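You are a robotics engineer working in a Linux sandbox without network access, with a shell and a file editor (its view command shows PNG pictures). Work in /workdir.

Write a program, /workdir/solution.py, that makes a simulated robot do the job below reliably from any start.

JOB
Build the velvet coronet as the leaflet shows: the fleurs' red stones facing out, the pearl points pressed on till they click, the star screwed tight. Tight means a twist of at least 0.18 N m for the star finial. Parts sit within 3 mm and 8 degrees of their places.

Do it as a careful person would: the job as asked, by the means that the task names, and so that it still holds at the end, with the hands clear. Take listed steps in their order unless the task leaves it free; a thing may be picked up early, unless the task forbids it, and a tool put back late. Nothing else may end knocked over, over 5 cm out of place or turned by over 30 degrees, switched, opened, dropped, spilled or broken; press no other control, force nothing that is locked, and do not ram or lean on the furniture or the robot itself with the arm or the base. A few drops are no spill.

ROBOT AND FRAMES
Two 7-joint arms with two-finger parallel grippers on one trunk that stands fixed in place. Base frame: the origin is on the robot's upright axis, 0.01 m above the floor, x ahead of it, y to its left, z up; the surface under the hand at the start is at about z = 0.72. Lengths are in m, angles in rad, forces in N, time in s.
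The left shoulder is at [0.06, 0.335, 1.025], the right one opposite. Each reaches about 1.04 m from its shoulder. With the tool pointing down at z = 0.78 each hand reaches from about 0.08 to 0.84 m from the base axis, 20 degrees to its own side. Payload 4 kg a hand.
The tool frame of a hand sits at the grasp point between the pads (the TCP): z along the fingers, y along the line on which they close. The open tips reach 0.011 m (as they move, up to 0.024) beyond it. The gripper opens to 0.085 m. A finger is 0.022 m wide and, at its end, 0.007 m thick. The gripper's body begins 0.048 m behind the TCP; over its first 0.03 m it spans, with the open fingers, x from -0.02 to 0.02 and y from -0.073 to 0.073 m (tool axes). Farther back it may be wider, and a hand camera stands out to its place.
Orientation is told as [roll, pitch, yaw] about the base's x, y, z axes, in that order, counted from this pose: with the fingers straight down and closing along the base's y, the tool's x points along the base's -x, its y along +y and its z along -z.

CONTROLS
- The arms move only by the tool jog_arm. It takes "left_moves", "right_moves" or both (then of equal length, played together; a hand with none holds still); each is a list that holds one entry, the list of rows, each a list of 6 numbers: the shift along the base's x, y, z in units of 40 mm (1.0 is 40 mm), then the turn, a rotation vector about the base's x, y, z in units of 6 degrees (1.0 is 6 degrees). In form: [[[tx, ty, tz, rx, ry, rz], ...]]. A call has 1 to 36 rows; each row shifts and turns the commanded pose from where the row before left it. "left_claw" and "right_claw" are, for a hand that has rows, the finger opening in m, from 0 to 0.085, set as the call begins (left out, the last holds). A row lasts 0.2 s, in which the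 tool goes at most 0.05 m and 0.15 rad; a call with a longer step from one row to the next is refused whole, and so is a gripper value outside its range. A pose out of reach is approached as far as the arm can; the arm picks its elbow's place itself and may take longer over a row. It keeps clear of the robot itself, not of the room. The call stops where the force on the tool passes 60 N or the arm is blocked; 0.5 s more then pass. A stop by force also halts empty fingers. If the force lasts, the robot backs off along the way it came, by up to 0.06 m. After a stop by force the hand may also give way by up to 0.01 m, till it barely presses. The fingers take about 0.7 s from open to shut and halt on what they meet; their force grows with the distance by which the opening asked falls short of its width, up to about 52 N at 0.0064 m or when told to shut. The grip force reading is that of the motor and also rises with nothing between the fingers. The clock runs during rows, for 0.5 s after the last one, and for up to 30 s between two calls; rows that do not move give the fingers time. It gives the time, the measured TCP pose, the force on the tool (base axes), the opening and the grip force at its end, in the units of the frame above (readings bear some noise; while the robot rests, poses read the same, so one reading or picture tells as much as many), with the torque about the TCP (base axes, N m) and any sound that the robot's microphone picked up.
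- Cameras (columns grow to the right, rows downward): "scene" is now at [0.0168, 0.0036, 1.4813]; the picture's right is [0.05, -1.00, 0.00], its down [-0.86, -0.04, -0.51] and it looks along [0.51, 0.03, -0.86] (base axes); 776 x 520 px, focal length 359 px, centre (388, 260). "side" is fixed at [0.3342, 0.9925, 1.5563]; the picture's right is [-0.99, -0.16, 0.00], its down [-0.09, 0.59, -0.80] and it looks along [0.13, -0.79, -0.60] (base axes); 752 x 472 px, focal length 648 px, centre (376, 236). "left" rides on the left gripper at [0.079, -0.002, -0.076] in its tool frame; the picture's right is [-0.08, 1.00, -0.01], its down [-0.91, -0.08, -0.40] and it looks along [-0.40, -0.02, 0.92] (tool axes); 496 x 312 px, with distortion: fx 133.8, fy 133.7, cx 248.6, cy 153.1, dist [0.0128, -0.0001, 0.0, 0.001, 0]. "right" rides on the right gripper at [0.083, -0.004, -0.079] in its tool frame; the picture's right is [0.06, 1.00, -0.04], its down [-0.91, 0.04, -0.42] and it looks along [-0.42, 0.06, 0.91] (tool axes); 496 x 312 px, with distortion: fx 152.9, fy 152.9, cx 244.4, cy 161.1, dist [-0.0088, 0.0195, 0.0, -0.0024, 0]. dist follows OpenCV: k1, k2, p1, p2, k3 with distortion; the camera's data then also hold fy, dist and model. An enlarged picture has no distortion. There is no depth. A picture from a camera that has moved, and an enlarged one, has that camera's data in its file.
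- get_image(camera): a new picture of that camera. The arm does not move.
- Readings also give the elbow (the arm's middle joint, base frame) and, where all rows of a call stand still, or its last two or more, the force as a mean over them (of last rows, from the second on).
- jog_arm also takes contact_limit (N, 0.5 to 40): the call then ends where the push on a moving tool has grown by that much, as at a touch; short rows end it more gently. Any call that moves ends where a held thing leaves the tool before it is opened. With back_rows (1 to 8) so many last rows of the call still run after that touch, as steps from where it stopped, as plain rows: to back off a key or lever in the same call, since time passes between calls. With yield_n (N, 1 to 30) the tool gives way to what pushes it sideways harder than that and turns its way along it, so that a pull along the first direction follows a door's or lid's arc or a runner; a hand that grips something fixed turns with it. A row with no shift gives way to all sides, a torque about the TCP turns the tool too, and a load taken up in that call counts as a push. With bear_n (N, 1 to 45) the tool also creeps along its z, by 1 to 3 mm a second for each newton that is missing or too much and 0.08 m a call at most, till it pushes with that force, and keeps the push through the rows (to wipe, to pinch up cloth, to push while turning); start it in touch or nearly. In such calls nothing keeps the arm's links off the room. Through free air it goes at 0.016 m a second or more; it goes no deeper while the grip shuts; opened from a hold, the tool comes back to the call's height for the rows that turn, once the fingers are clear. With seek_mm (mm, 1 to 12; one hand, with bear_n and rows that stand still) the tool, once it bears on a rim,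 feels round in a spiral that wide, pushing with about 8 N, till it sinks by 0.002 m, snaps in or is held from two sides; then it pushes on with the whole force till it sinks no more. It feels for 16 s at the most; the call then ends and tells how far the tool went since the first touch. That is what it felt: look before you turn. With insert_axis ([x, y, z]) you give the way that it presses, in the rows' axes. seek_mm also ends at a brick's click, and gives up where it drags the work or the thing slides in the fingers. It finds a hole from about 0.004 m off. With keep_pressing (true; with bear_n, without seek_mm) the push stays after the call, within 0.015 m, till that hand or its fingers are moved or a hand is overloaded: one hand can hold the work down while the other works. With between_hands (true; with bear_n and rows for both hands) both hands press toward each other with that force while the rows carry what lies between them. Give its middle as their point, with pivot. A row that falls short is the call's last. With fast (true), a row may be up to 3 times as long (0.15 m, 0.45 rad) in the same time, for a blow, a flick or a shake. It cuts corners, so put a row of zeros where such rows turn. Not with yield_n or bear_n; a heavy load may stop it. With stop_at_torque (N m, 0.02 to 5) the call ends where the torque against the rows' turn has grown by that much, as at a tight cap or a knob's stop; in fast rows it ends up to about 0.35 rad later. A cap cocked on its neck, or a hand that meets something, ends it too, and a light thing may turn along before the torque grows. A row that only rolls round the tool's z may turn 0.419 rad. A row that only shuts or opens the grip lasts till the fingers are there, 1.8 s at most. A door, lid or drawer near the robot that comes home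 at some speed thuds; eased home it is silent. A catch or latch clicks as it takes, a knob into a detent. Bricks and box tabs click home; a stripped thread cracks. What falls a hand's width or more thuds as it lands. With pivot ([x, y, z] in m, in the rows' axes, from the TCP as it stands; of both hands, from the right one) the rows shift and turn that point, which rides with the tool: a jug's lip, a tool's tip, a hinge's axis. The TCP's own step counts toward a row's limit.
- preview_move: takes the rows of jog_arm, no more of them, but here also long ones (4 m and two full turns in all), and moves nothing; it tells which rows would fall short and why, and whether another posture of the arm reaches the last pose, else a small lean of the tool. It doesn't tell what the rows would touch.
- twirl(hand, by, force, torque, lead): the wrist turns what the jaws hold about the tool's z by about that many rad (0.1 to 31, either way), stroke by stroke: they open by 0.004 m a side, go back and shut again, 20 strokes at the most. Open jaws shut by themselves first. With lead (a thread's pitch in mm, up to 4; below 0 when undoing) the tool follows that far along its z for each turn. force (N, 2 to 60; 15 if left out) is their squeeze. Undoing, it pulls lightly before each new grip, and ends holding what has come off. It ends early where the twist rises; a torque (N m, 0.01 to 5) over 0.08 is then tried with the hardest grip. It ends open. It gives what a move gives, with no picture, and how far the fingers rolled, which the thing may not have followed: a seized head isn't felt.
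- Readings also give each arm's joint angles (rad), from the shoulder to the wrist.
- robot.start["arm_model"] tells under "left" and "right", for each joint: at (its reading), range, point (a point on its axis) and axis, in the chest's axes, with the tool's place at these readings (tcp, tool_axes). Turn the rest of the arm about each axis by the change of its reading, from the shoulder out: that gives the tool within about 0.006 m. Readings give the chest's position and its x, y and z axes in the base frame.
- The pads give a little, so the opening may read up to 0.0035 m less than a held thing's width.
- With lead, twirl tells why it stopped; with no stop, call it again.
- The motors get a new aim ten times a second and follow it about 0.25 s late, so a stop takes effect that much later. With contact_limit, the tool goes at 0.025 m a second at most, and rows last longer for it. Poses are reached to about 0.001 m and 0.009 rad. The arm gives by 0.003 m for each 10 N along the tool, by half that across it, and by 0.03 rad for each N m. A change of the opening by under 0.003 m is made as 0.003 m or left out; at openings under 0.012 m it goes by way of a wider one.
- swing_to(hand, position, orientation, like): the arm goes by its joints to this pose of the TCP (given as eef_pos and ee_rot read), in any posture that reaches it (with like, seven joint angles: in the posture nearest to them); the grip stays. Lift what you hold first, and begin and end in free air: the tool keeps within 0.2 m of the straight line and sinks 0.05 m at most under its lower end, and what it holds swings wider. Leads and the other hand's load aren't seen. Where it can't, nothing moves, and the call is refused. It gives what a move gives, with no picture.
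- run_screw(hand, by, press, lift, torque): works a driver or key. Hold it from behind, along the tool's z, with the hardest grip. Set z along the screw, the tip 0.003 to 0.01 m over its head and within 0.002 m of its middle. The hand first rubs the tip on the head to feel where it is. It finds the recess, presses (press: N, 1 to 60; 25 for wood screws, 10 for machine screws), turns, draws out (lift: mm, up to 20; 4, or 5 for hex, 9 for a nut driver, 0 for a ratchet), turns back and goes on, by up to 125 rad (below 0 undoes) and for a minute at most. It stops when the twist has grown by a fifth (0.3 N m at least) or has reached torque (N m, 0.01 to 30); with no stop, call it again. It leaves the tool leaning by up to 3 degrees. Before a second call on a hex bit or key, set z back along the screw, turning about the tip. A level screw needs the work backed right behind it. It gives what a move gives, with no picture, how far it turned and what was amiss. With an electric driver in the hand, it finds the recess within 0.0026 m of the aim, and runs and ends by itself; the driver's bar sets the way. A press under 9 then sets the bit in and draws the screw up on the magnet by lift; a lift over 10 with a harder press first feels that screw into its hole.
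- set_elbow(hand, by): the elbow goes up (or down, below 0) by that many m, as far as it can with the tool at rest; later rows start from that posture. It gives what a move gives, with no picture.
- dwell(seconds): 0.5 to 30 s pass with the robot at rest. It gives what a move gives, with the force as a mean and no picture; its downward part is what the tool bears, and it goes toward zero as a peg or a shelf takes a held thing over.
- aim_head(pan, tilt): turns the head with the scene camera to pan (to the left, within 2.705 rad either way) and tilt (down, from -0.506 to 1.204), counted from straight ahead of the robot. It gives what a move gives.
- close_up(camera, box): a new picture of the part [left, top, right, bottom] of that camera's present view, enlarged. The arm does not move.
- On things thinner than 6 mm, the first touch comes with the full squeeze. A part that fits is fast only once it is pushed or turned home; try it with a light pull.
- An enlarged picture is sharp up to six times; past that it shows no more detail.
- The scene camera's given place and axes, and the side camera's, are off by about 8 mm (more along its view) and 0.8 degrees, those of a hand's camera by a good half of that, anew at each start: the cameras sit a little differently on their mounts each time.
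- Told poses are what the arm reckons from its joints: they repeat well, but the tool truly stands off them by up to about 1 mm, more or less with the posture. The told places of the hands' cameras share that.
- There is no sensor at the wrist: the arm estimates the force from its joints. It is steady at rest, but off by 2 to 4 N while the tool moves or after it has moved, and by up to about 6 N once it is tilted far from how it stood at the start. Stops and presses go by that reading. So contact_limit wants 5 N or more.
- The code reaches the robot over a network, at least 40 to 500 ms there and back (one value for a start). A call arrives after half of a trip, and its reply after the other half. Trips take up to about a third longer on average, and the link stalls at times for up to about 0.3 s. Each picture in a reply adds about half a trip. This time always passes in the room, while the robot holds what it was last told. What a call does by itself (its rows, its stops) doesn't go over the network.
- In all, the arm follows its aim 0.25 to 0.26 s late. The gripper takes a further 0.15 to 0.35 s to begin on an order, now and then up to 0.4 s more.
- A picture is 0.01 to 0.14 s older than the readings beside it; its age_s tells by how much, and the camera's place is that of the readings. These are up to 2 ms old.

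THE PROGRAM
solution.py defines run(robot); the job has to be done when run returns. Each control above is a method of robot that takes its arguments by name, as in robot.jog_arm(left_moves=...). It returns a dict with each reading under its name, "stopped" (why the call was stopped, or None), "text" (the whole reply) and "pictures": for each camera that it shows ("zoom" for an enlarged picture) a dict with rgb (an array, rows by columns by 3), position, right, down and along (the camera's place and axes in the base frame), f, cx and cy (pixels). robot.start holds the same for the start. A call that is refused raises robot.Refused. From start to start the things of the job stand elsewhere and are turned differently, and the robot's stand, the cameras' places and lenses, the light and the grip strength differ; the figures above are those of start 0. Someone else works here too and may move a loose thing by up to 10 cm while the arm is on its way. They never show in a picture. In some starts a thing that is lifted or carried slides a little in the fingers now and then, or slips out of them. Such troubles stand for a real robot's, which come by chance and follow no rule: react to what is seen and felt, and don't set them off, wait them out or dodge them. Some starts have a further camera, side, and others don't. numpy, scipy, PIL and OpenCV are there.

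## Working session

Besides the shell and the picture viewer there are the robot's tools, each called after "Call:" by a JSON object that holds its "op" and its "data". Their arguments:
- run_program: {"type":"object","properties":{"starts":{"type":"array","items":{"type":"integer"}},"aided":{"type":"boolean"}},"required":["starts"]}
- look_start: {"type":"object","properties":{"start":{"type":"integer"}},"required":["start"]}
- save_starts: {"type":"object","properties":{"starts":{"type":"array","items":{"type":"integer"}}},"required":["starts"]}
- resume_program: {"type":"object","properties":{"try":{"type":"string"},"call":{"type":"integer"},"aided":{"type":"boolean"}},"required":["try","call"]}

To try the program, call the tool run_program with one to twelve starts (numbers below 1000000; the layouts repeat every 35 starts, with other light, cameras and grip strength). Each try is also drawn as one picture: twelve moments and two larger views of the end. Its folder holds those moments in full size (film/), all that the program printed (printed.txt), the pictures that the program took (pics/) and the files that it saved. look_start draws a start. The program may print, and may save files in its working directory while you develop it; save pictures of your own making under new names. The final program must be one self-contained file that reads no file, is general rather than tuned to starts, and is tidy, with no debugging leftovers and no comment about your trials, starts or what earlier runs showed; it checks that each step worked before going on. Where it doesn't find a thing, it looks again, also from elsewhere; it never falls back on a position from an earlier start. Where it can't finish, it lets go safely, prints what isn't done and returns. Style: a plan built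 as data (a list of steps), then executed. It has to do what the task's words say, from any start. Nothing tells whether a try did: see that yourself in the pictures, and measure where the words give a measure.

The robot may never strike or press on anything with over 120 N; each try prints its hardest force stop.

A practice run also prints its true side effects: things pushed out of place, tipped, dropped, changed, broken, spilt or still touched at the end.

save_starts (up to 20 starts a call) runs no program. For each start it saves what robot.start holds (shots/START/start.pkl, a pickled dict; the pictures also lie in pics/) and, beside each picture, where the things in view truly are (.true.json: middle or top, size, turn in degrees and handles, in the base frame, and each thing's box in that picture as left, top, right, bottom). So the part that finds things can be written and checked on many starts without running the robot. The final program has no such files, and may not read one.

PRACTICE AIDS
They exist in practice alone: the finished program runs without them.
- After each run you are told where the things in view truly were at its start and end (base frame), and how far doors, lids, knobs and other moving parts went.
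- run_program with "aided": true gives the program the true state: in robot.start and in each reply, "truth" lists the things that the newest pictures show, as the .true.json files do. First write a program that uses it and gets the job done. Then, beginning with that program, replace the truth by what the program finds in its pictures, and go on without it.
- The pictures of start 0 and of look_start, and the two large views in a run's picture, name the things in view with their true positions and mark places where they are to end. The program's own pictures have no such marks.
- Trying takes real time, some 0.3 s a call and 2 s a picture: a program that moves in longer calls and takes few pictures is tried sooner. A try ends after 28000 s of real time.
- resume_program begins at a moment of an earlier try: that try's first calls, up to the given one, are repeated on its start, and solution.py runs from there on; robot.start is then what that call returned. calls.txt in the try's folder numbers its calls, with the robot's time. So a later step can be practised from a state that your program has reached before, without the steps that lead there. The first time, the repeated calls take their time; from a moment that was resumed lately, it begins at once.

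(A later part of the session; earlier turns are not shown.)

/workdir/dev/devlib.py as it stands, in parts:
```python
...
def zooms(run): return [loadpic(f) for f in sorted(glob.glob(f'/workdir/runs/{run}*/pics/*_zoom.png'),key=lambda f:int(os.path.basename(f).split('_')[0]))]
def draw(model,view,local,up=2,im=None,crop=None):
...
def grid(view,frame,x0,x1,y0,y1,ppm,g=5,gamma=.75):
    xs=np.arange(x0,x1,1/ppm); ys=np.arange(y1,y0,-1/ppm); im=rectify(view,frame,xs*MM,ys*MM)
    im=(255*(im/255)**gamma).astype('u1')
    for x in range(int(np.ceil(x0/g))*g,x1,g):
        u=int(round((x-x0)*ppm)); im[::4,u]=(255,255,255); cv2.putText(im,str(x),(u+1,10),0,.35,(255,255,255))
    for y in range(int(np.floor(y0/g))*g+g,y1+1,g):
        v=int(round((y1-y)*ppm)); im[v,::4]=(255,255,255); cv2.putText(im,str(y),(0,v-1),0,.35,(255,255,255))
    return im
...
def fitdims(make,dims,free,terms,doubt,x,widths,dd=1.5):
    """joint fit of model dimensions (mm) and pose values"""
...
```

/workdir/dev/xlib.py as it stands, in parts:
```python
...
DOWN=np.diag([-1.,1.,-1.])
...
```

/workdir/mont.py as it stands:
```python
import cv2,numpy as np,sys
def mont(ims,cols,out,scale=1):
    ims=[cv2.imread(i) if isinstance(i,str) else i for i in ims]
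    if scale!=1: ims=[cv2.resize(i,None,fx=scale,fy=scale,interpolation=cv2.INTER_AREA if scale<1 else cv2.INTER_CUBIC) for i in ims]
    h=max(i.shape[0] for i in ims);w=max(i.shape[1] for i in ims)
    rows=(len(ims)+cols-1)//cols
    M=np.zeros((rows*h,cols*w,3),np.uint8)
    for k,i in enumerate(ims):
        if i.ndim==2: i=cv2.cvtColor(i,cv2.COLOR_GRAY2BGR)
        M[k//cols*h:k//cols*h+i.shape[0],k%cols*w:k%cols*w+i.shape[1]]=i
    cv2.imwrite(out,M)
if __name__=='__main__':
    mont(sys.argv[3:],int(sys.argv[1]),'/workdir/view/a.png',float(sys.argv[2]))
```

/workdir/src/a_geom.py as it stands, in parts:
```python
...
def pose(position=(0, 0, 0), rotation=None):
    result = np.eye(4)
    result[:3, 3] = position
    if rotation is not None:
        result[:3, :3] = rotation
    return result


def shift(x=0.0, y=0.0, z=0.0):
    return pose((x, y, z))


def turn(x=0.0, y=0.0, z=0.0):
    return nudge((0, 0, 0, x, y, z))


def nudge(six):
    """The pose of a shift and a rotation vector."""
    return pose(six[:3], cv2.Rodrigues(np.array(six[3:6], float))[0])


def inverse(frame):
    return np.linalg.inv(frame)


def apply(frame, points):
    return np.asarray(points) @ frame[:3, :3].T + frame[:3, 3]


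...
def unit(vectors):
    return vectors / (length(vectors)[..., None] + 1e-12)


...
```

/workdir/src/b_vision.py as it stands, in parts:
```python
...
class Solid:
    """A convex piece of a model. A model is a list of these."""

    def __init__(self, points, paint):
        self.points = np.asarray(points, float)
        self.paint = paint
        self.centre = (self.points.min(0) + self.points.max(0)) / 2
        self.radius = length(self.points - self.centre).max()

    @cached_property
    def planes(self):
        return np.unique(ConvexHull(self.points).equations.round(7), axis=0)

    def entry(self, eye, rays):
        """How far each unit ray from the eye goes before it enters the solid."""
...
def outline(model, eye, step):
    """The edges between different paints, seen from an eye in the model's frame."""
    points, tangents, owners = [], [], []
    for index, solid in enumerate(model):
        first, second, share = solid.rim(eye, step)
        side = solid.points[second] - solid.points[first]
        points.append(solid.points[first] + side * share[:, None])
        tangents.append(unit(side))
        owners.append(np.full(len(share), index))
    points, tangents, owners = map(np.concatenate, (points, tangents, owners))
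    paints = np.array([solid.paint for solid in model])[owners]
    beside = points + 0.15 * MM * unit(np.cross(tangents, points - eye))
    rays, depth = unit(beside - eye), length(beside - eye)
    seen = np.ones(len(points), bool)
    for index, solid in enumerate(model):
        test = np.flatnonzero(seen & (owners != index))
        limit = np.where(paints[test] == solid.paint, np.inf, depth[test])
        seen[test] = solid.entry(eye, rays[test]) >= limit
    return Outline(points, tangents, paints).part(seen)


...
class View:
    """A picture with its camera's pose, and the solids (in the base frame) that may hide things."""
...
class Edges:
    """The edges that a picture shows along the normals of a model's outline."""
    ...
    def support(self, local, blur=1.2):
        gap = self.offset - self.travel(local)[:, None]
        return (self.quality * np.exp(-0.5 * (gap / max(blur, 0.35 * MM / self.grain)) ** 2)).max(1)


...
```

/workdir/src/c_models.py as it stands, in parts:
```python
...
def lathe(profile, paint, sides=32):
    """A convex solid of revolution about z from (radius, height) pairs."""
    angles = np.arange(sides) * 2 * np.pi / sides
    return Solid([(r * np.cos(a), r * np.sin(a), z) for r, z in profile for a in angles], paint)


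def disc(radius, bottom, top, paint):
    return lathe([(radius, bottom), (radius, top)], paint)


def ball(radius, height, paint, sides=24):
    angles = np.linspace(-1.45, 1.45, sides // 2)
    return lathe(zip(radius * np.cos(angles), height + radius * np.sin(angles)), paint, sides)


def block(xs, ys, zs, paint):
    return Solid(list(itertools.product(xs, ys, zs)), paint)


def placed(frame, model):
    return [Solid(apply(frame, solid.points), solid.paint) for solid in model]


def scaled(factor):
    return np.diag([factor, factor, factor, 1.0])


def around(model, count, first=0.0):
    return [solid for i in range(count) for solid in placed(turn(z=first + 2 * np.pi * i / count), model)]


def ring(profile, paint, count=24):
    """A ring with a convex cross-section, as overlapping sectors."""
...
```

View /workdir/view/a.png

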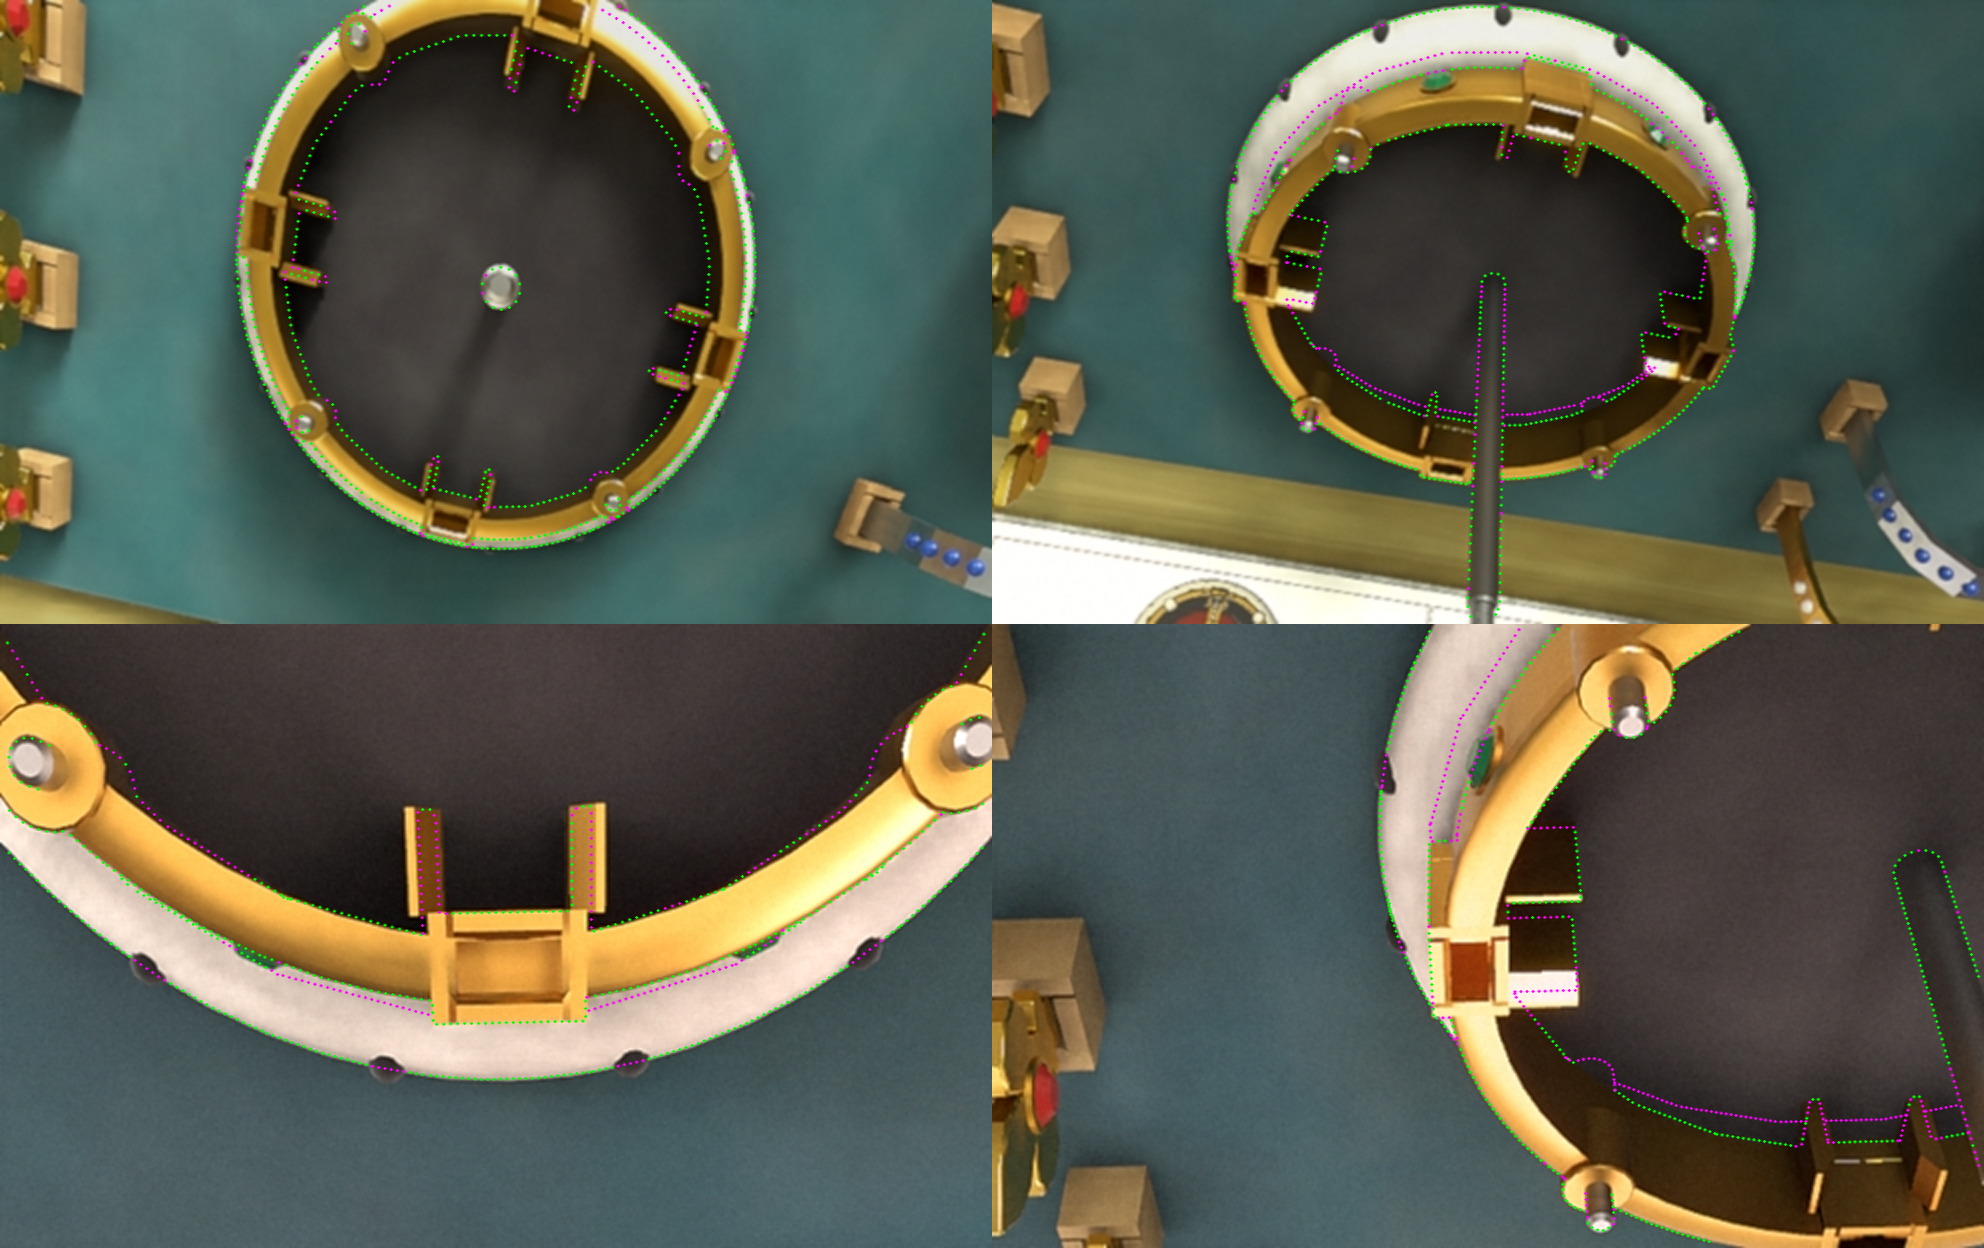

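```bash
cd /workdir; python3 - <<'E'
s=open('src/b_vision.py').read()
s=s.replace('''    """A convex piece of a model. A model is a list of these."""

    def __init__(self, points, paint):
        self.points = np.asarray(points, float)
        self.paint = paint
''','''    """A convex piece of a model, which is a list of these. One that is not edged only hides others."""

    def __init__(self, points, paint, edged=True):
        self.points = np.asarray(points, float)
        self.paint = paint
        self.edged = edged
''')
s=s.replace('''    for index, solid in enumerate(model):
        first,''','''    for index, solid in enumerate(model):
        if not solid.edged:
            continue
        first,''')
open('src/b_vision.py','w').write(s)
s=open('src/c_models.py').read()
s=s.replace("solid.paint) for solid in model]\n","solid.paint, solid.edged) for solid in model]\n\n\ndef plain(model):\n    return [Solid(solid.points, solid.paint, False) for solid in model]\n")
open('src/c_models.py','w').write(s)
E
cat > dev/m3.py <<'E'
from devlib import *
def band(ro=74.4,ri=67.8,top=37.5,bz=35,rw=73.0,fr=85,fz=9.5,fh=8.7,R=71,pr=6.06,pz=40.5,pinr=2.2,pinz=48.1,so=76.7,si=65.1,sw=9,sz=39,sb=18.7,gi=54.4,gy=8.4,gt=1.5,gf=2,gz=33,postr=3.73,pz1=138,pz2=146.8,tr=2.8,floor=15,bx=311.5,by=141.5):
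    m=ring([((ro+ri)/2+(ro-ri)/2*np.cos(a),bz+(top-bz)*np.sin(a)) for a in np.radians(np.arange(-30,211,30))],'gold')
    m+=plain(ring([(68.5,floor),(68.5,bz),(rw,bz),(rw,floor)],'gold'))
    m+=[lathe([(fr-6+6*np.cos(a),fz+fh*np.sin(a)) for a in np.radians([-70,-45,-20,0,20,40])],'white',96)]
    g=[Solid([(x,s*y,z) for x in (gi,66) for y,z in ((gy,gz-5),(gy+gt,gz-5),(gy+gf,gz),(gy+gf+gt,gz-.5))],'gold') for s in (-1,1)]
    m+=around([block((si,so),(-sw,sw),(sz-3,sz),'gold')]+g+plain([block((si,so),(-sw,sw),(sb,sz-2),'gold')]+[block((gi,67),(s*gy,s*(gy+gt)),(floor,gz-4.5),'gold') for s in(-1,1)]),4)
    m+=around(placed(shift(R),[disc(pr,pz-1.2,pz,'gold'),*plain([disc(4.7,floor,pz-1,'gold')]),lathe([(pinr,pz),(pinr,pinz-1.2),(pinr-1,pinz)],'steel',16)]),4,np.pi/4)
    m+=[lathe([(postr,floor),(postr,pz1),(tr,pz1+1)],'steel'),lathe([(tr,pz1),(tr,pz2-1),(tr-1,pz2)],'steel')]
    m+=[block((-bx,bx),(-by,by),(-.3,0),'felt')]
    return placed(scaled(MM),m)
import inspect
def defaults(f): return {k:v.default for k,v in inspect.signature(f).parameters.items()}
Bs=[shift(.476,.056,.7287)@turn(z=-101*DEG),shift(.483,.073,.748)@turn(z=-95*DEG)@scaled(1.0)]
def bp(b,x): return Bs[b]@nudge([*x[4*b:4*b+3],0,0,x[4*b+3]])@scaled(1 if b==0 else 654/623+x[8])
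Z4=zooms('004'); Z5=zooms('005')
if __name__=='__main__':
    dims=defaults(band)
    V0=[View(p) for p in zooms('003')[:13]]
    groups=[(0,V0),(0,[View(p) for p in zooms('002')[6:9]]),(1,[View(p) for p in Z4[:17]+Z4[21:29:2]]),(1,[View(p) for p in Z5[6:15]]),(1,[View(p) for p in Z5[:3]])]
    terms=[]
    for g,(b,vs) in enumerate(groups):
        for v in vs: terms.append((v,lambda x,v=v,g=g,b=b:inverse(v.told@nudge(x[9+6*g:15+6*g]))@bp(b,x)))
    doubt=[.001,.001,.001,.01]*2+[.002]+([.005]*3+[.01]*3)*len(groups)
    _,x=pickle.load(open('dev/band.pkl','rb'))
    dims,x=fitdims(band,dims,[k for k in dims if k not in('floor','sb','rw')],terms,doubt,x,[.003,.002,.002,.001,.001,.0007])
    print(x*1000); pickle.dump((dims,x),open('dev/band2.pkl','wb'))
    m=band(**dims)
    print([round(Edges(m,v,p(x),.001).support(p(x)).mean().item(),2) for v,p in terms])
E
python3 dev/m3.py
cat > dev/m4.py <<'E'
from m3 import *
dims,x=pickle.load(open('dev/band2.pkl','rb'))
B=bp(1,x); k=654/623+x[8]
R4=[View(p,nudge(x[21:27])) for p in Z4]; L5=[View(p,nudge(x[27:33])) for p in Z5]; R5=[View(p,nudge(x[21:27])) for p in Z5];S5=[View(p,nudge(x[33:39])) for p in Z5]
UP=turn(x=np.pi/2)
def at(px,py,yaw=0): return B@shift(px*MM,py*MM)@turn(z=yaw*DEG)
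if __name__=='__main__':
    print([ (n,apply(inverse(B),p)*1000) for n,p in dict(fl=[.366,-.043,.748],col=[.373,-.226,.753],orb=[.448,-.23,.762],pe=[.382,-.175,.755],st=[.545,-.212,.767]).items()])
    a=[grid(R4[18],at(265,80)@shift(y=-.0027)@UP,-20,20,-5,65,9),grid(R4[38],at(145,34,90)@shift(y=.002)@UP,-25,25,-5,65,9),grid(R4[34],at(120,-101,104)@shift(y=.002)@UP,-25,25,-5,65,9),grid(R4[36],at(120,-101,104)@shift(y=-.002)@UP,-25,25,-5,65,9)]
    b=[grid(L5[25],at(-212,38)@shift(y=-.006)@UP,-70,70,-5,95,6),grid(L5[33],at(-212,99)@shift(y=-.006)@UP,-70,70,-5,95,6)]
    mont([np.hstack(a),np.hstack(b)],1,'view/a.png')
E
python3 dev/m4.py
```

```text
ro=74.77(0.02), ri=67.77(0.02), top=39.01(0.17), bz=39.65(0.04), fr=85.08(0.02), fz=10.67(0.04), fh=7.97(0.10), R=70.94(0.02), pr=6.07(0.02), pz=42.02(0.08), pinr=2.25(0.03), pinz=49.80(0.10), so=76.72(0.03), si=65.11(0.04), sw=9.07(0.04), sz=40.43(0.07), gi=54.34(0.04), gy=7.42(0.04), gt=0.64(0.14), gf=3.47(0.14), gz=37.01(0.08), postr=3.74(0.01), pz1=139.34(0.18), pz2=148.13(0.15), tr=2.81(0.05), bx=311.79(0.08), by=141.53(0.04)
[ -1.12    1.339  -1.515  -2.662  -0.087   0.31   -0.573  10.322  -2.729  -0.861   1.43    9.208   0.239  -2.01   -2.047   6.286   3.091 -12.606   4.184   5.014  16.25   -2.252   2.12   -4.041
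   0.776   9.839  -6.404   1.524  -0.336  -2.747  -3.84    3.831  -6.274  -5.845  -3.46   -1.554   0.923  -2.081  -3.867]
[0.64, 0.6, 0.62, 0.65, 0.61, 0.65, 0.62, 0.69, 0.62, 0.63, 0.55, 0.63, 0.64, 0.66, 0.7, 0.72, 0.54, 0.58, 0.6, 0.68, 0.49, 0.63, 0.61, 0.69, 0.66, 0.64, 0.65, 0.53, 0.67, 0.62, 0.6, 0.62, 0.46, 0.79, 0.81, 0.83, 0.86, 0.65, 0.61, 0.61, 0.72, 0.5, 0.67, 0.63, 0.72, 0.69, 0.65, 0.64, 0.68]
[('fl', array([ 119.131, -103.195,    0.548])), ('col', array([292.88 , -83.094,   5.323])), ('orb', array([291.183, -11.381,  13.919])), ('pe', array([243.654, -78.268,   7.233])), ('st', array([266.921,  79.666,  18.694]))]
```

View /workdir/view/a.png

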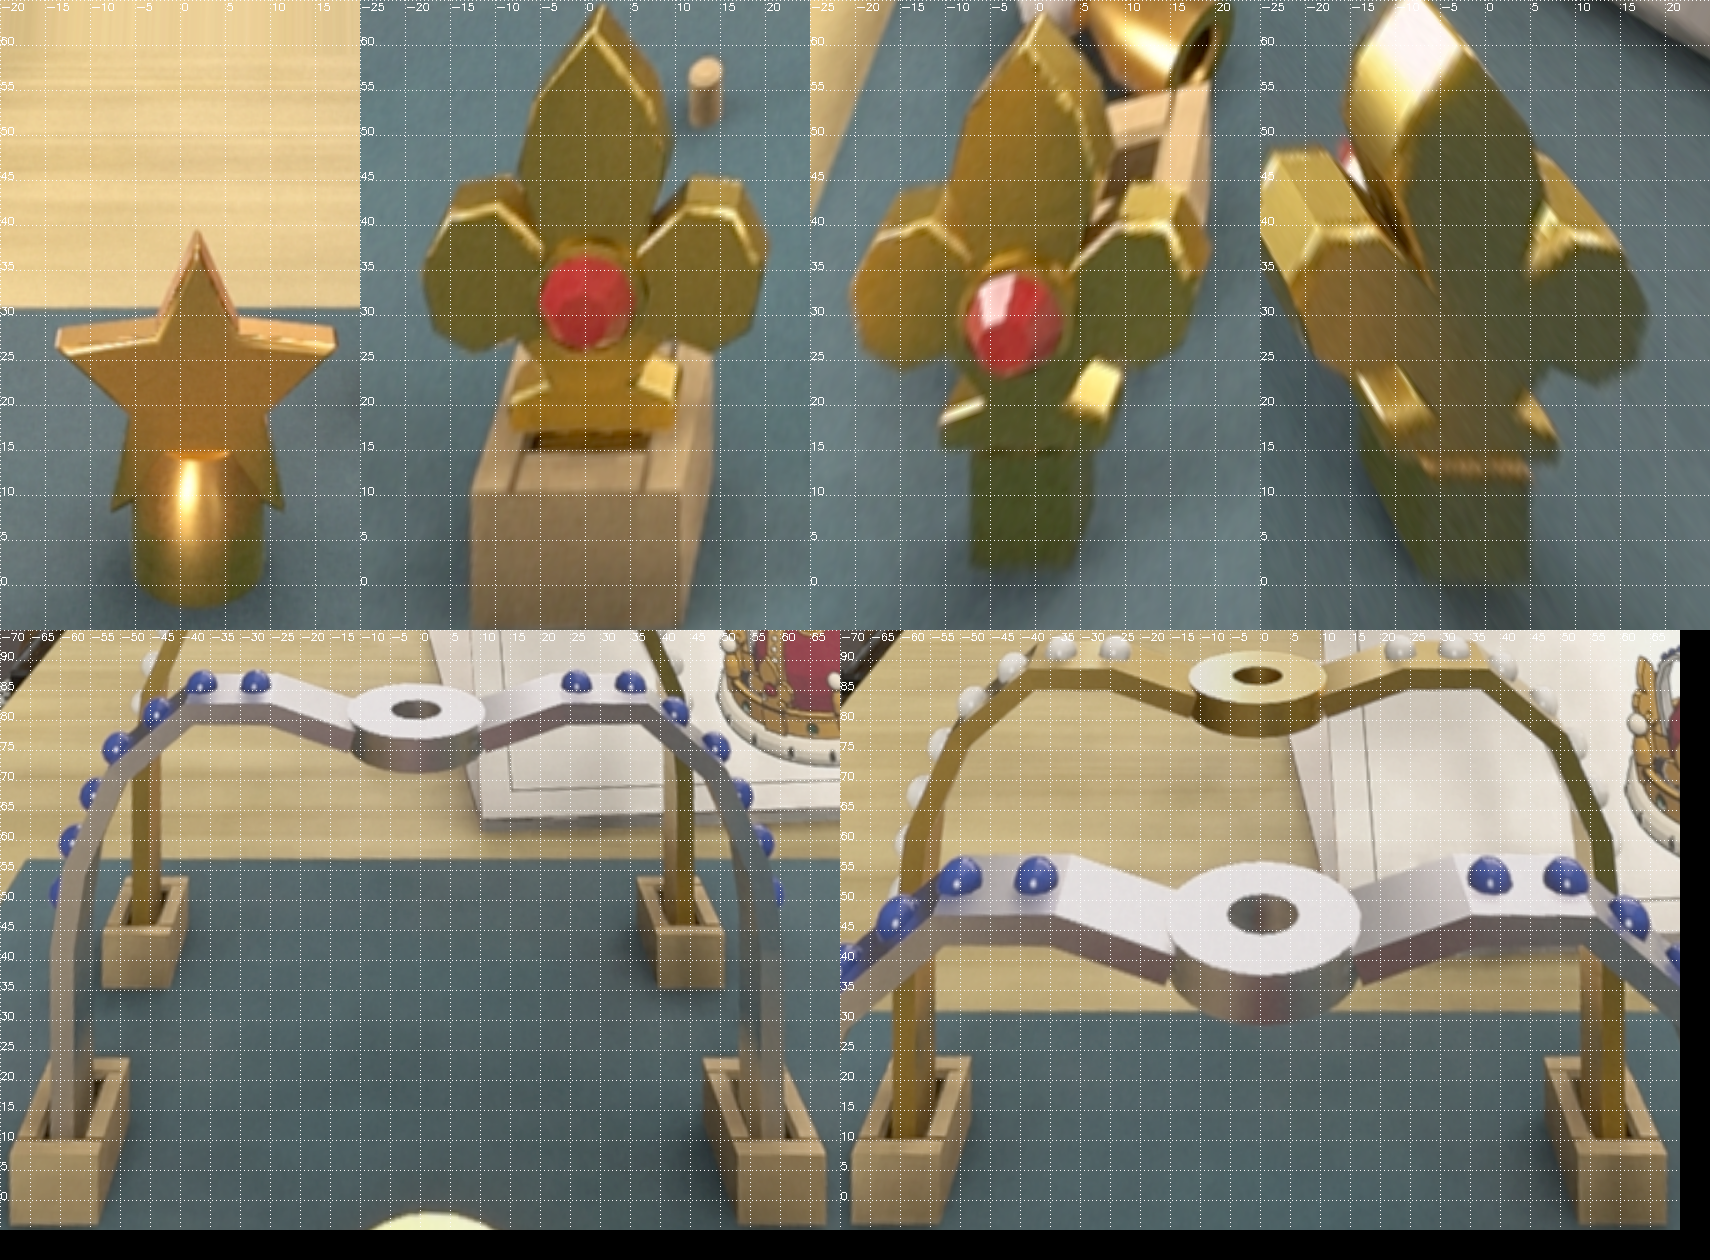

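```bash
cd /workdir; cat >> src/c_models.py <<'E'


def plate(corners, half, paint):
    """A convex plate in the x-z plane."""
    return Solid([(x, y, z) for x, z in corners for y in (-half, half)], paint)


def both_sides(corners):
    return [(side * x, z) for x, z in corners for side in (-1, 1)]


def hole(radius, height):
    return disc(radius, height - 0.02, height + 0.02, "hole")
E
cat > dev/m5.py <<'E'
from m4 import *
def mm(m): return placed(scaled(MM),m)
def star(R=16.7,r=8,c=20.5,t=3.2,hr=7.5,h1=10,hr2=5.5,h2=16):
    a=np.radians([0,36,-36]); p=plate([(0,-2),(0,R),(r*np.sin(a[1]),r*np.cos(a[1])),(-r*np.sin(a[1]),r*np.cos(a[1]))],t,'gold')
    return mm([s for i in range(5) for s in placed(shift(z=c)@turn(y=i*72*DEG),[p])]+[lathe([(hr,0),(hr,h1),(hr2,h2)],'gold')])
def pearl(r=6.8,c=26.3,br=6,h1=8,nr=3.3,h2=19.5,hr=2.8):
    return mm([ball(r,c,'white'),lathe([(br,0),(br,h1),(nr,h2)],'gold'),hole(hr,0)])
def collar(r=15,r2=11,h=9.4,e=1.7,hr=4.2):
    return mm([lathe([(r2,0),(r,h/2-e),(r,h/2+e),(r2,h)],'gold'),hole(hr,0),hole(hr,h)])
def orb(r=14.7,h=26.4,br=15.4,e=1.5,hr=4.2):
    z=np.sin(np.linspace(-1,1,13)*np.arcsin(h/2/r))*r
    return mm([lathe(zip(np.sqrt(r*r-z*z),z+h/2),'blue'),disc(br,h/2-e,h/2+e,'gold'),hole(hr,0),hole(hr,h)])
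def dome(r0=51,r1=51,z1=12,r2=46,z2=28,r3=34,z3=43,r4=12,z4=53,nr=8,h=73.5,fr=10.5,fz=53.5,hr=4.2):
    return mm([lathe([(r0,0),(r1,z1),(r2,z2),(r3,z3),(r4,z4)],'velvet'),disc(nr,fz,h,'gold'),lathe([(fr,fz),(nr,fz+2.5)],'gold'),hole(hr,h)])
def fleur(t=2,h=59.3,a1=6.3,b1=52,a2=8.2,b2=44,a3=6,b3=35,x1=5,z1=35.5,x2=10.5,z2=40.5,x3=15.5,z3=40,x4=19.3,z4=34.5,x5=17.5,z5=27.5,x6=12,z6=24.8,x7=5,z7=28,w=9.2,w0=14.5,w1=18,w2=21,tw=5.8,tt=2.5,sr=5.2,sz=30,sy=3,sh=5.5):
    m=[plate(both_sides([(0,h),(a1,b1),(a2,b2),(a3,b3),(4.5,27)]),t,'gold'),plate(both_sides([(4.7,18),(4.7,33)]),t,'gold'),plate(both_sides([(w,w0),(w,w1),(4.7,w2)]),t,'gold'),plate(both_sides([(tw,0),(tw,w0+.3)]),tt,'gold')]
    m+=around([plate([(x1,z1),(x2,z2),(x3,z3),(x4,z4),(x5,z5),(x6,z6),(x7,z7),(3,31)],t,'gold')],2)
    m+=placed(shift(z=sz)@turn(x=-np.pi/2),[lathe([(sr,sy),(3,sh)],'red',12)])
    return mm(m)
def arch(paint,x0=58.7,z1=40,x2=56.3,z2=56,x3=49.5,z3=70.5,x4=37,z4=81,x5=24.5,z6=76.5,t=1.8,w=6.5,r=11.8,h0=74.5,h1=80.3,hr=4.2):
    P=np.array([(x0,0),(x0,z1),(x2,z2),(x3,z3),(x4,z4),(x5,z4),(9,z6)]); m=[]
    for a,b in zip(P,P[1:]):
        d=unit(b-a); n=d[::-1]*(t,-t); m.append(plate([a+n,a-n,b+n+.4*d,b-n+.4*d],w,paint))
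    return mm(around(m,2)+[disc(r,h0,h1,paint),hole(hr,h0),hole(hr,h1)])
import functools
jobs=[('star',star,{},at(267,80),R4[17:21],0),('orb',orb,{},at(291,-11),R4[21:25],0),('collar',collar,{},at(293,-83),R4[25:29],0),
('pearl',pearl,{},at(243.6,-78.3,72-90)@shift(z=.0065)@turn(y=88*DEG)@shift(z=-.0165),R4[29:33],1),('pearl',pearl,{},at(243.6,-78.3,72+180)@shift(z=.0065)@turn(y=88*DEG)@shift(z=-.0165),R4[29:33],1),
('fleur',fleur,{},at(120.5,-103,104),R4[33:37],0),('dome',dome,{},at(-213,-68),L5[15:23],0),
('silver',functools.partial(arch,'steel'),{},at(-213,38),L5[23:31],0),('gold',functools.partial(arch,'gold'),dict(z1=43,z2=60,z3=75.5,z4=86.8,z6=82.3,h0=80.3,h1=86.1),at(-213,99),L5[31:39],0)]
ims=[]
for n,mk,d0,T,vs,free in jobs:
    d={**defaults(mk),**d0}; terms=[(v,lambda y,v=v:inverse(v.pose)@T@nudge(y)) for v in vs]
    doubt=[.003,.003,.003,.1,.1,.1] if free else [.003,.003,.0001,.005,.005,.1]
    f=fit([(mk(**d),v,p) for v,p in terms],doubt,.005); print(n,f.values*1000,f.score)
    if f.score<.2: continue
    d,y=fitdims(mk,d,list(d),terms,doubt,f.values,[.002,.0015,.001,.001,.0005,.0005],dd=1. if n!='dome' else 3); print(y*1000)
    ims+=[draw(mk(**d),v,p(y),crop=330) for v,p in terms[:3 if len(vs)<5 else 5:1 if len(vs)<5 else 2]]
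mont(ims,6,'view/a.png')
E
python3 dev/m5.py
```

```text
star [ -0.005   0.43    0.145  11.441 -16.453 -52.788] 0.480314198591966
R=16.28(0.03), r=7.63(0.05), c=20.61(0.07), t=2.64(0.02), hr=7.41(0.03), h1=11.74(0.51), hr2=5.50(1.00), h2=16.00(1.00)
[-0.001  0.31   0.364  4.423 -3.359 -9.374]
orb [ -1.135  -0.513   0.24  -18.196  21.282  14.498] 0.32365766485109143
r=15.52(0.01), h=26.71(0.12), br=16.10(0.02), e=1.34(0.07), hr=4.39(0.03)
[-0.444  0.395  0.043 -4.557  4.774 39.769]
collar [  0.053  -0.034   0.586  11.438   0.322 -27.288] 0.6072287719310544
r=15.14(0.02), r2=11.00(1.00), h=10.21(0.17), e=1.79(0.06), hr=4.26(0.04)
[  0.044  -0.045   0.032  -1.92    1.105 -18.439]
pearl [ -4.946   1.201  -0.064  25.979 -32.114  -3.44 ] 0.03075185175631459
pearl [-0.67   0.237 -0.474 11.236  9.818 60.839] 0.5580651409794263
r=6.82(0.02), c=26.61(0.05), br=5.89(0.03), h1=10.32(0.20), nr=2.85(0.09), h2=19.57(0.17), hr=3.22(0.25)
[-0.579  0.237 -0.699 10.727  6.146 32.677]
fleur [  0.414  -0.165  -0.329   5.733  -2.972 -22.207] 0.3921236168706964
t=1.90(0.04), h=59.37(0.21), a1=6.28(0.24), b1=51.84(0.40), a2=8.33(0.14), b2=44.20(0.49), a3=6.00(1.00), b3=35.00(1.00), x1=5.57(0.75), z1=34.92(0.74), x2=10.68(0.48), z2=39.88(0.28), x3=15.86(0.22), z3=39.31(0.30), x4=19.25(0.15), z4=33.15(0.31), x5=17.70(0.16), z5=25.68(0.35), x6=12.94(0.41), z6=23.07(0.24), x7=4.47(0.94), z7=26.80(0.65), w=9.10(0.13), w0=14.40(0.25), w1=17.99(0.35), w2=20.81(0.83), tw=6.40(0.12), tt=1.45(0.08), sr=5.27(0.11), sz=30.19(0.20), sy=3.38(0.16), sh=5.52(0.10)
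[  0.297  -0.454   0.033  -1.35   -2.399 -12.683]
dome [  -6.459    2.895    1.728   67.719  103.167 -217.222] 0.14296616090531108
silver [-0.306  0.729  0.085  6.82   8.541  2.271] 0.3126581875927001
x0=59.19(0.04), z1=41.45(0.44), x2=57.16(0.10), z2=54.97(0.29), x3=50.01(0.14), z3=70.88(0.19), x4=37.76(0.12), z4=81.31(0.10), x5=24.77(0.18), z6=75.89(0.13), t=1.88(0.02), w=6.66(0.01), r=11.86(0.02), h0=73.73(0.11), h1=79.33(0.10), hr=4.39(0.02)
[ 0.469  0.613 -0.012  5.736  0.019 -0.512]
gold [  1.941   1.18   -0.594   6.495 -18.101   2.469] 0.45897727829815654
x0=59.21(0.05), z1=41.98(0.67), x2=57.23(0.07), z2=60.91(0.23), x3=50.13(0.12), z3=76.60(0.19), x4=37.73(0.10), z4=86.96(0.10), x5=24.93(0.17), z6=81.54(0.13), t=1.80(0.02), w=6.67(0.01), r=11.86(0.02), h0=79.43(0.11), h1=85.02(0.10), hr=4.41(0.02)
[ 0.787  1.185 -0.013  6.668 -4.363 -0.76 ]
```

View /workdir/view/a.png

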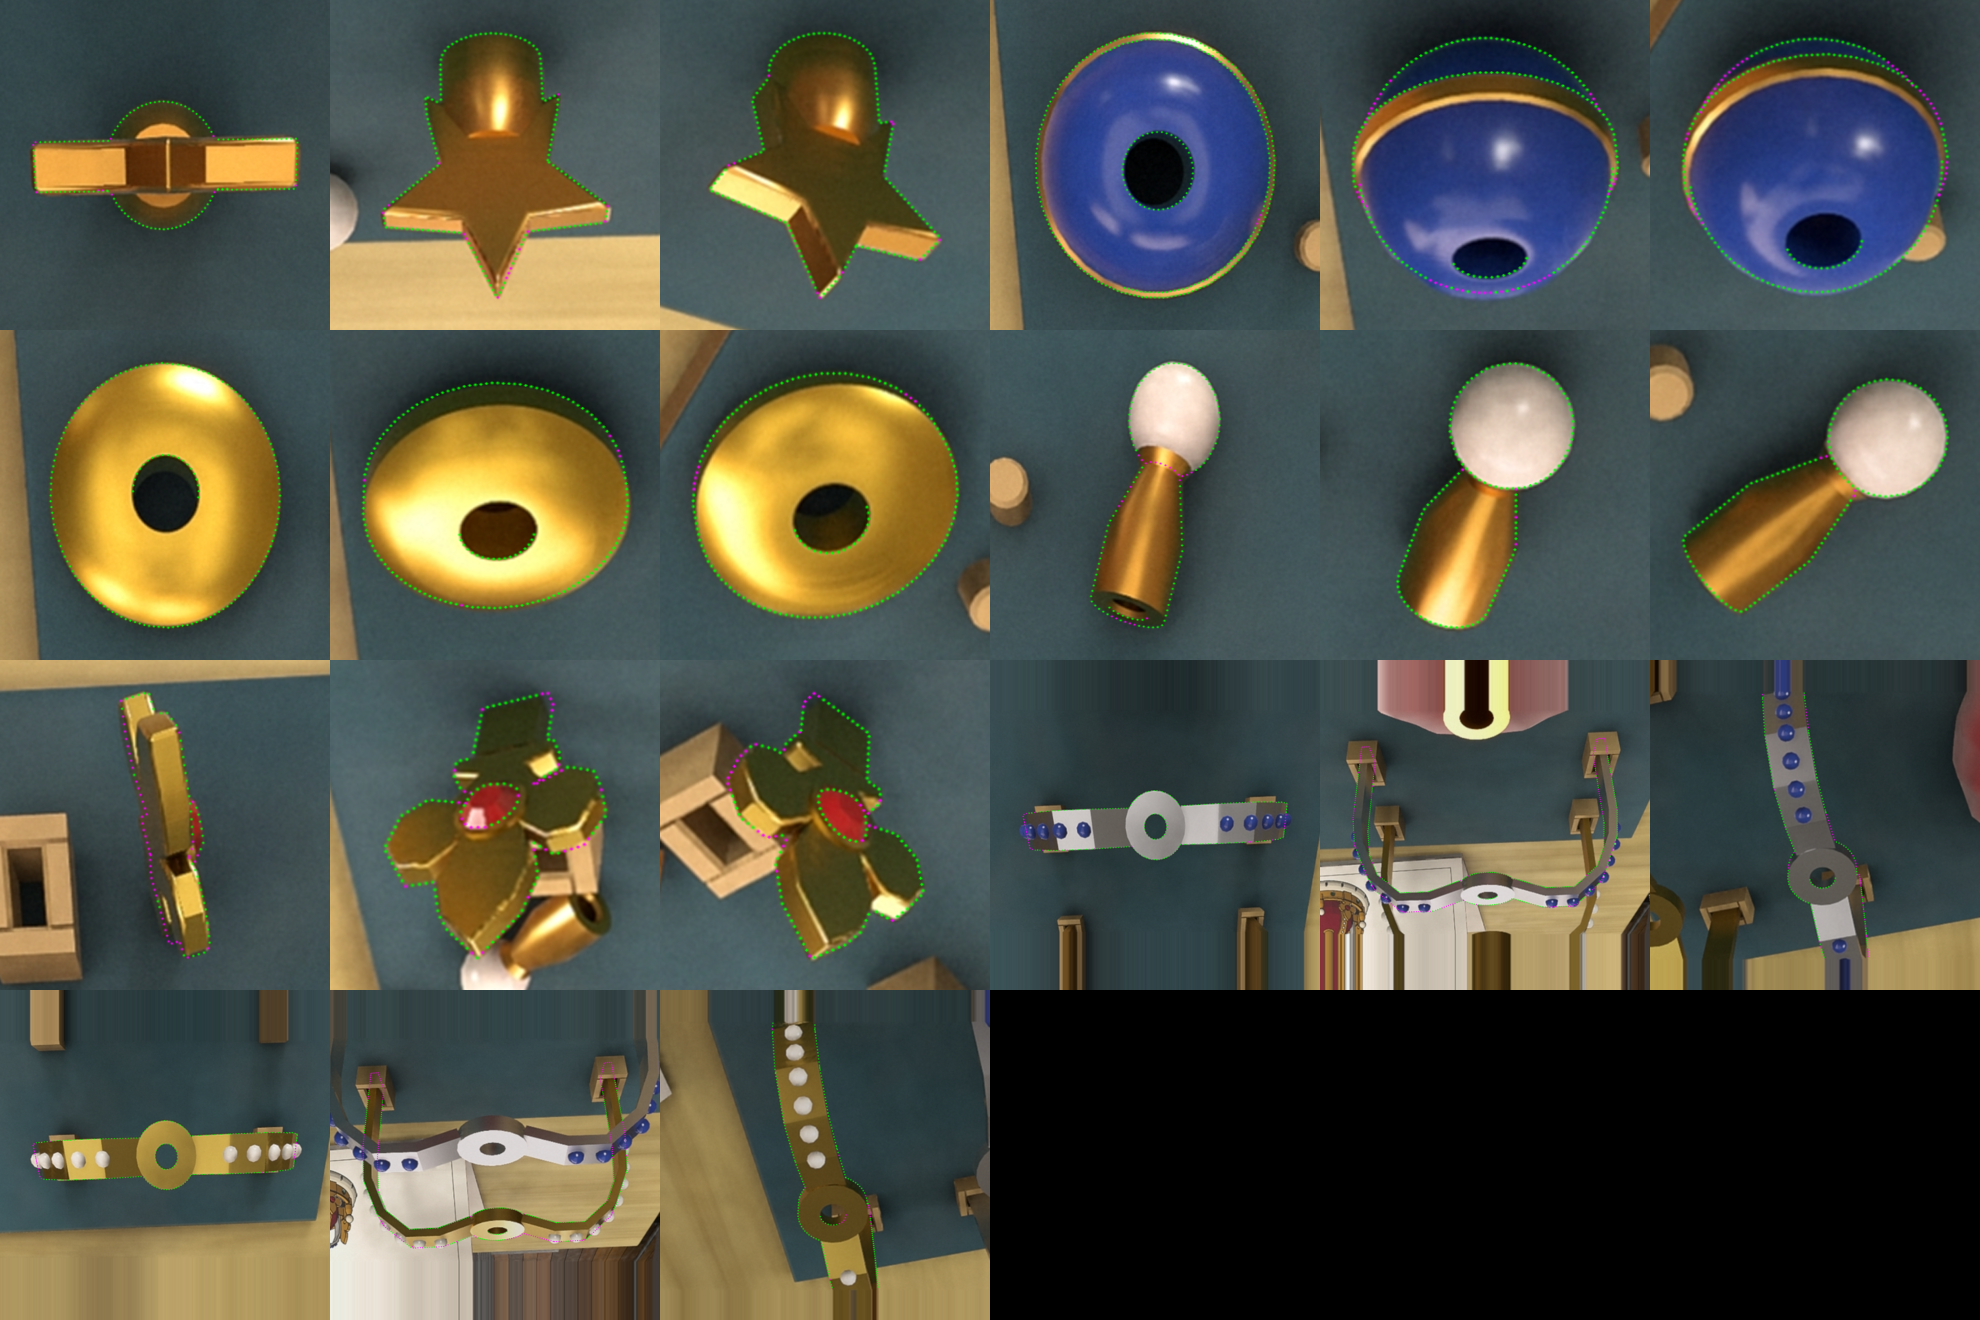

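```bash
cd /workdir; sed -i 's/^import functools$/import functools\nif __name__!="__main__": R4j=[]/' dev/m5.py; python3 - <<'E'
s=open('/workdir/dev/m5.py').read()
a=s.index("ims=[]\n")
s=s[:a]+"if __name__=='__main__':\n"+''.join('    '+l+'\n' for l in s[a:].splitlines())
open('/workdir/dev/m5.py','w').write(s)
E
cat > dev/m6.py <<'E'
from m5 import *
st,log=pickle.load(open('runs/005_start9/log.pkl','rb'))
def tool(d,h): return pose(d[h+'_eef_pos'],Rotation.from_euler('xyz',d[h+'_ee_rot']).as_matrix())@DOWN
def facing(v,T):
    e=apply(inverse(T),v.pose[:3,3]); return T@turn(z=np.arctan2(e[1],e[0])+np.pi/2)@UP
a=[grid(L5[17],facing(L5[17],at(-213,-69)),-60,60,-10,80,5,10),grid(L5[15],at(-213,-69)@shift(z=.005),-60,60,-45,45,5,10)]
F=turn(x=-np.pi/2)
b=[]
for i,vs,r in ((45,S5,90),(49,S5,0),(46,L5,90),(48,L5,90)):
    b.append(grid(vs[i],tool(log[i],'right')@turn(z=r*DEG)@F,-90,120,-30,240,2.3,20,.5))
mont([np.hstack(a),np.hstack(b)],1,'view/a.png')
def pads(w=0,tip=24,x=11,t=7.5,L=37.5,s=1.2):
    return mm(around([block((-x,x),(w/2+s,w/2+t),(tip-L,tip),'steel')],2))
for i in (40,42,44):
    v=R5[i]; T=tool(log[i],'right'); w=log[i]['right_opening']*1000
    d={**defaults(pads),'w':w,'tip':-33+np.sqrt(57.15**2-(w/2-5.5)**2)}; print(d)
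    d,y=fitdims(pads,d,['tip','t','L','s'],[(v,lambda y:inverse(v.pose)@T@shift(*y))],[1e-6,.002,1e-6],np.zeros(3),[.002,.001,.001,.0005]); print(y*1000)
print([(h,inverse(tool(log[i],h))@vs[i].pose) for h,i,vs in (('right',40,R5),('left',17,L5))])
E
python3 dev/m6.py
```

```text
{'w': 85.3, 'tip': np.float64(10.42810150121693), 'x': 11, 't': 7.5, 'L': 37.5, 's': 1.2}
tip=10.96(0.11), t=6.41(0.04), L=37.35(0.13), s=-0.08(0.03)
[ 0.    -0.201  0.   ]
{'w': 29.6, 'tip': np.float64(23.3882301548825), 'x': 11, 't': 7.5, 'L': 37.5, 's': 1.2}
tip=20.67(0.14), t=6.60(0.04), L=34.13(0.21), s=-0.06(0.04)
[-0.     0.164 -0.   ]
{'w': 0.0, 'tip': np.float64(23.884729936952326), 'x': 11, 't': 7.5, 'L': 37.5, 's': 1.2}
tip=21.03(0.16), t=5.61(0.04), L=36.99(0.94), s=0.83(0.04)
[-0.     0.397 -0.   ]
[('right', array([[-0.012, -0.895, -0.447,  0.084],
       [ 1.   , -0.018,  0.01 , -0.001],
       [-0.017, -0.447,  0.895, -0.08 ],
       [ 0.   ,  0.   ,  0.   ,  1.   ]])), ('left', array([[-0.026, -0.864, -0.503,  0.081],
       [ 0.999, -0.034,  0.006,  0.006],
       [-0.022, -0.503,  0.864, -0.079],
       [ 0.   ,  0.   ,  0.   ,  1.   ]]))]
```

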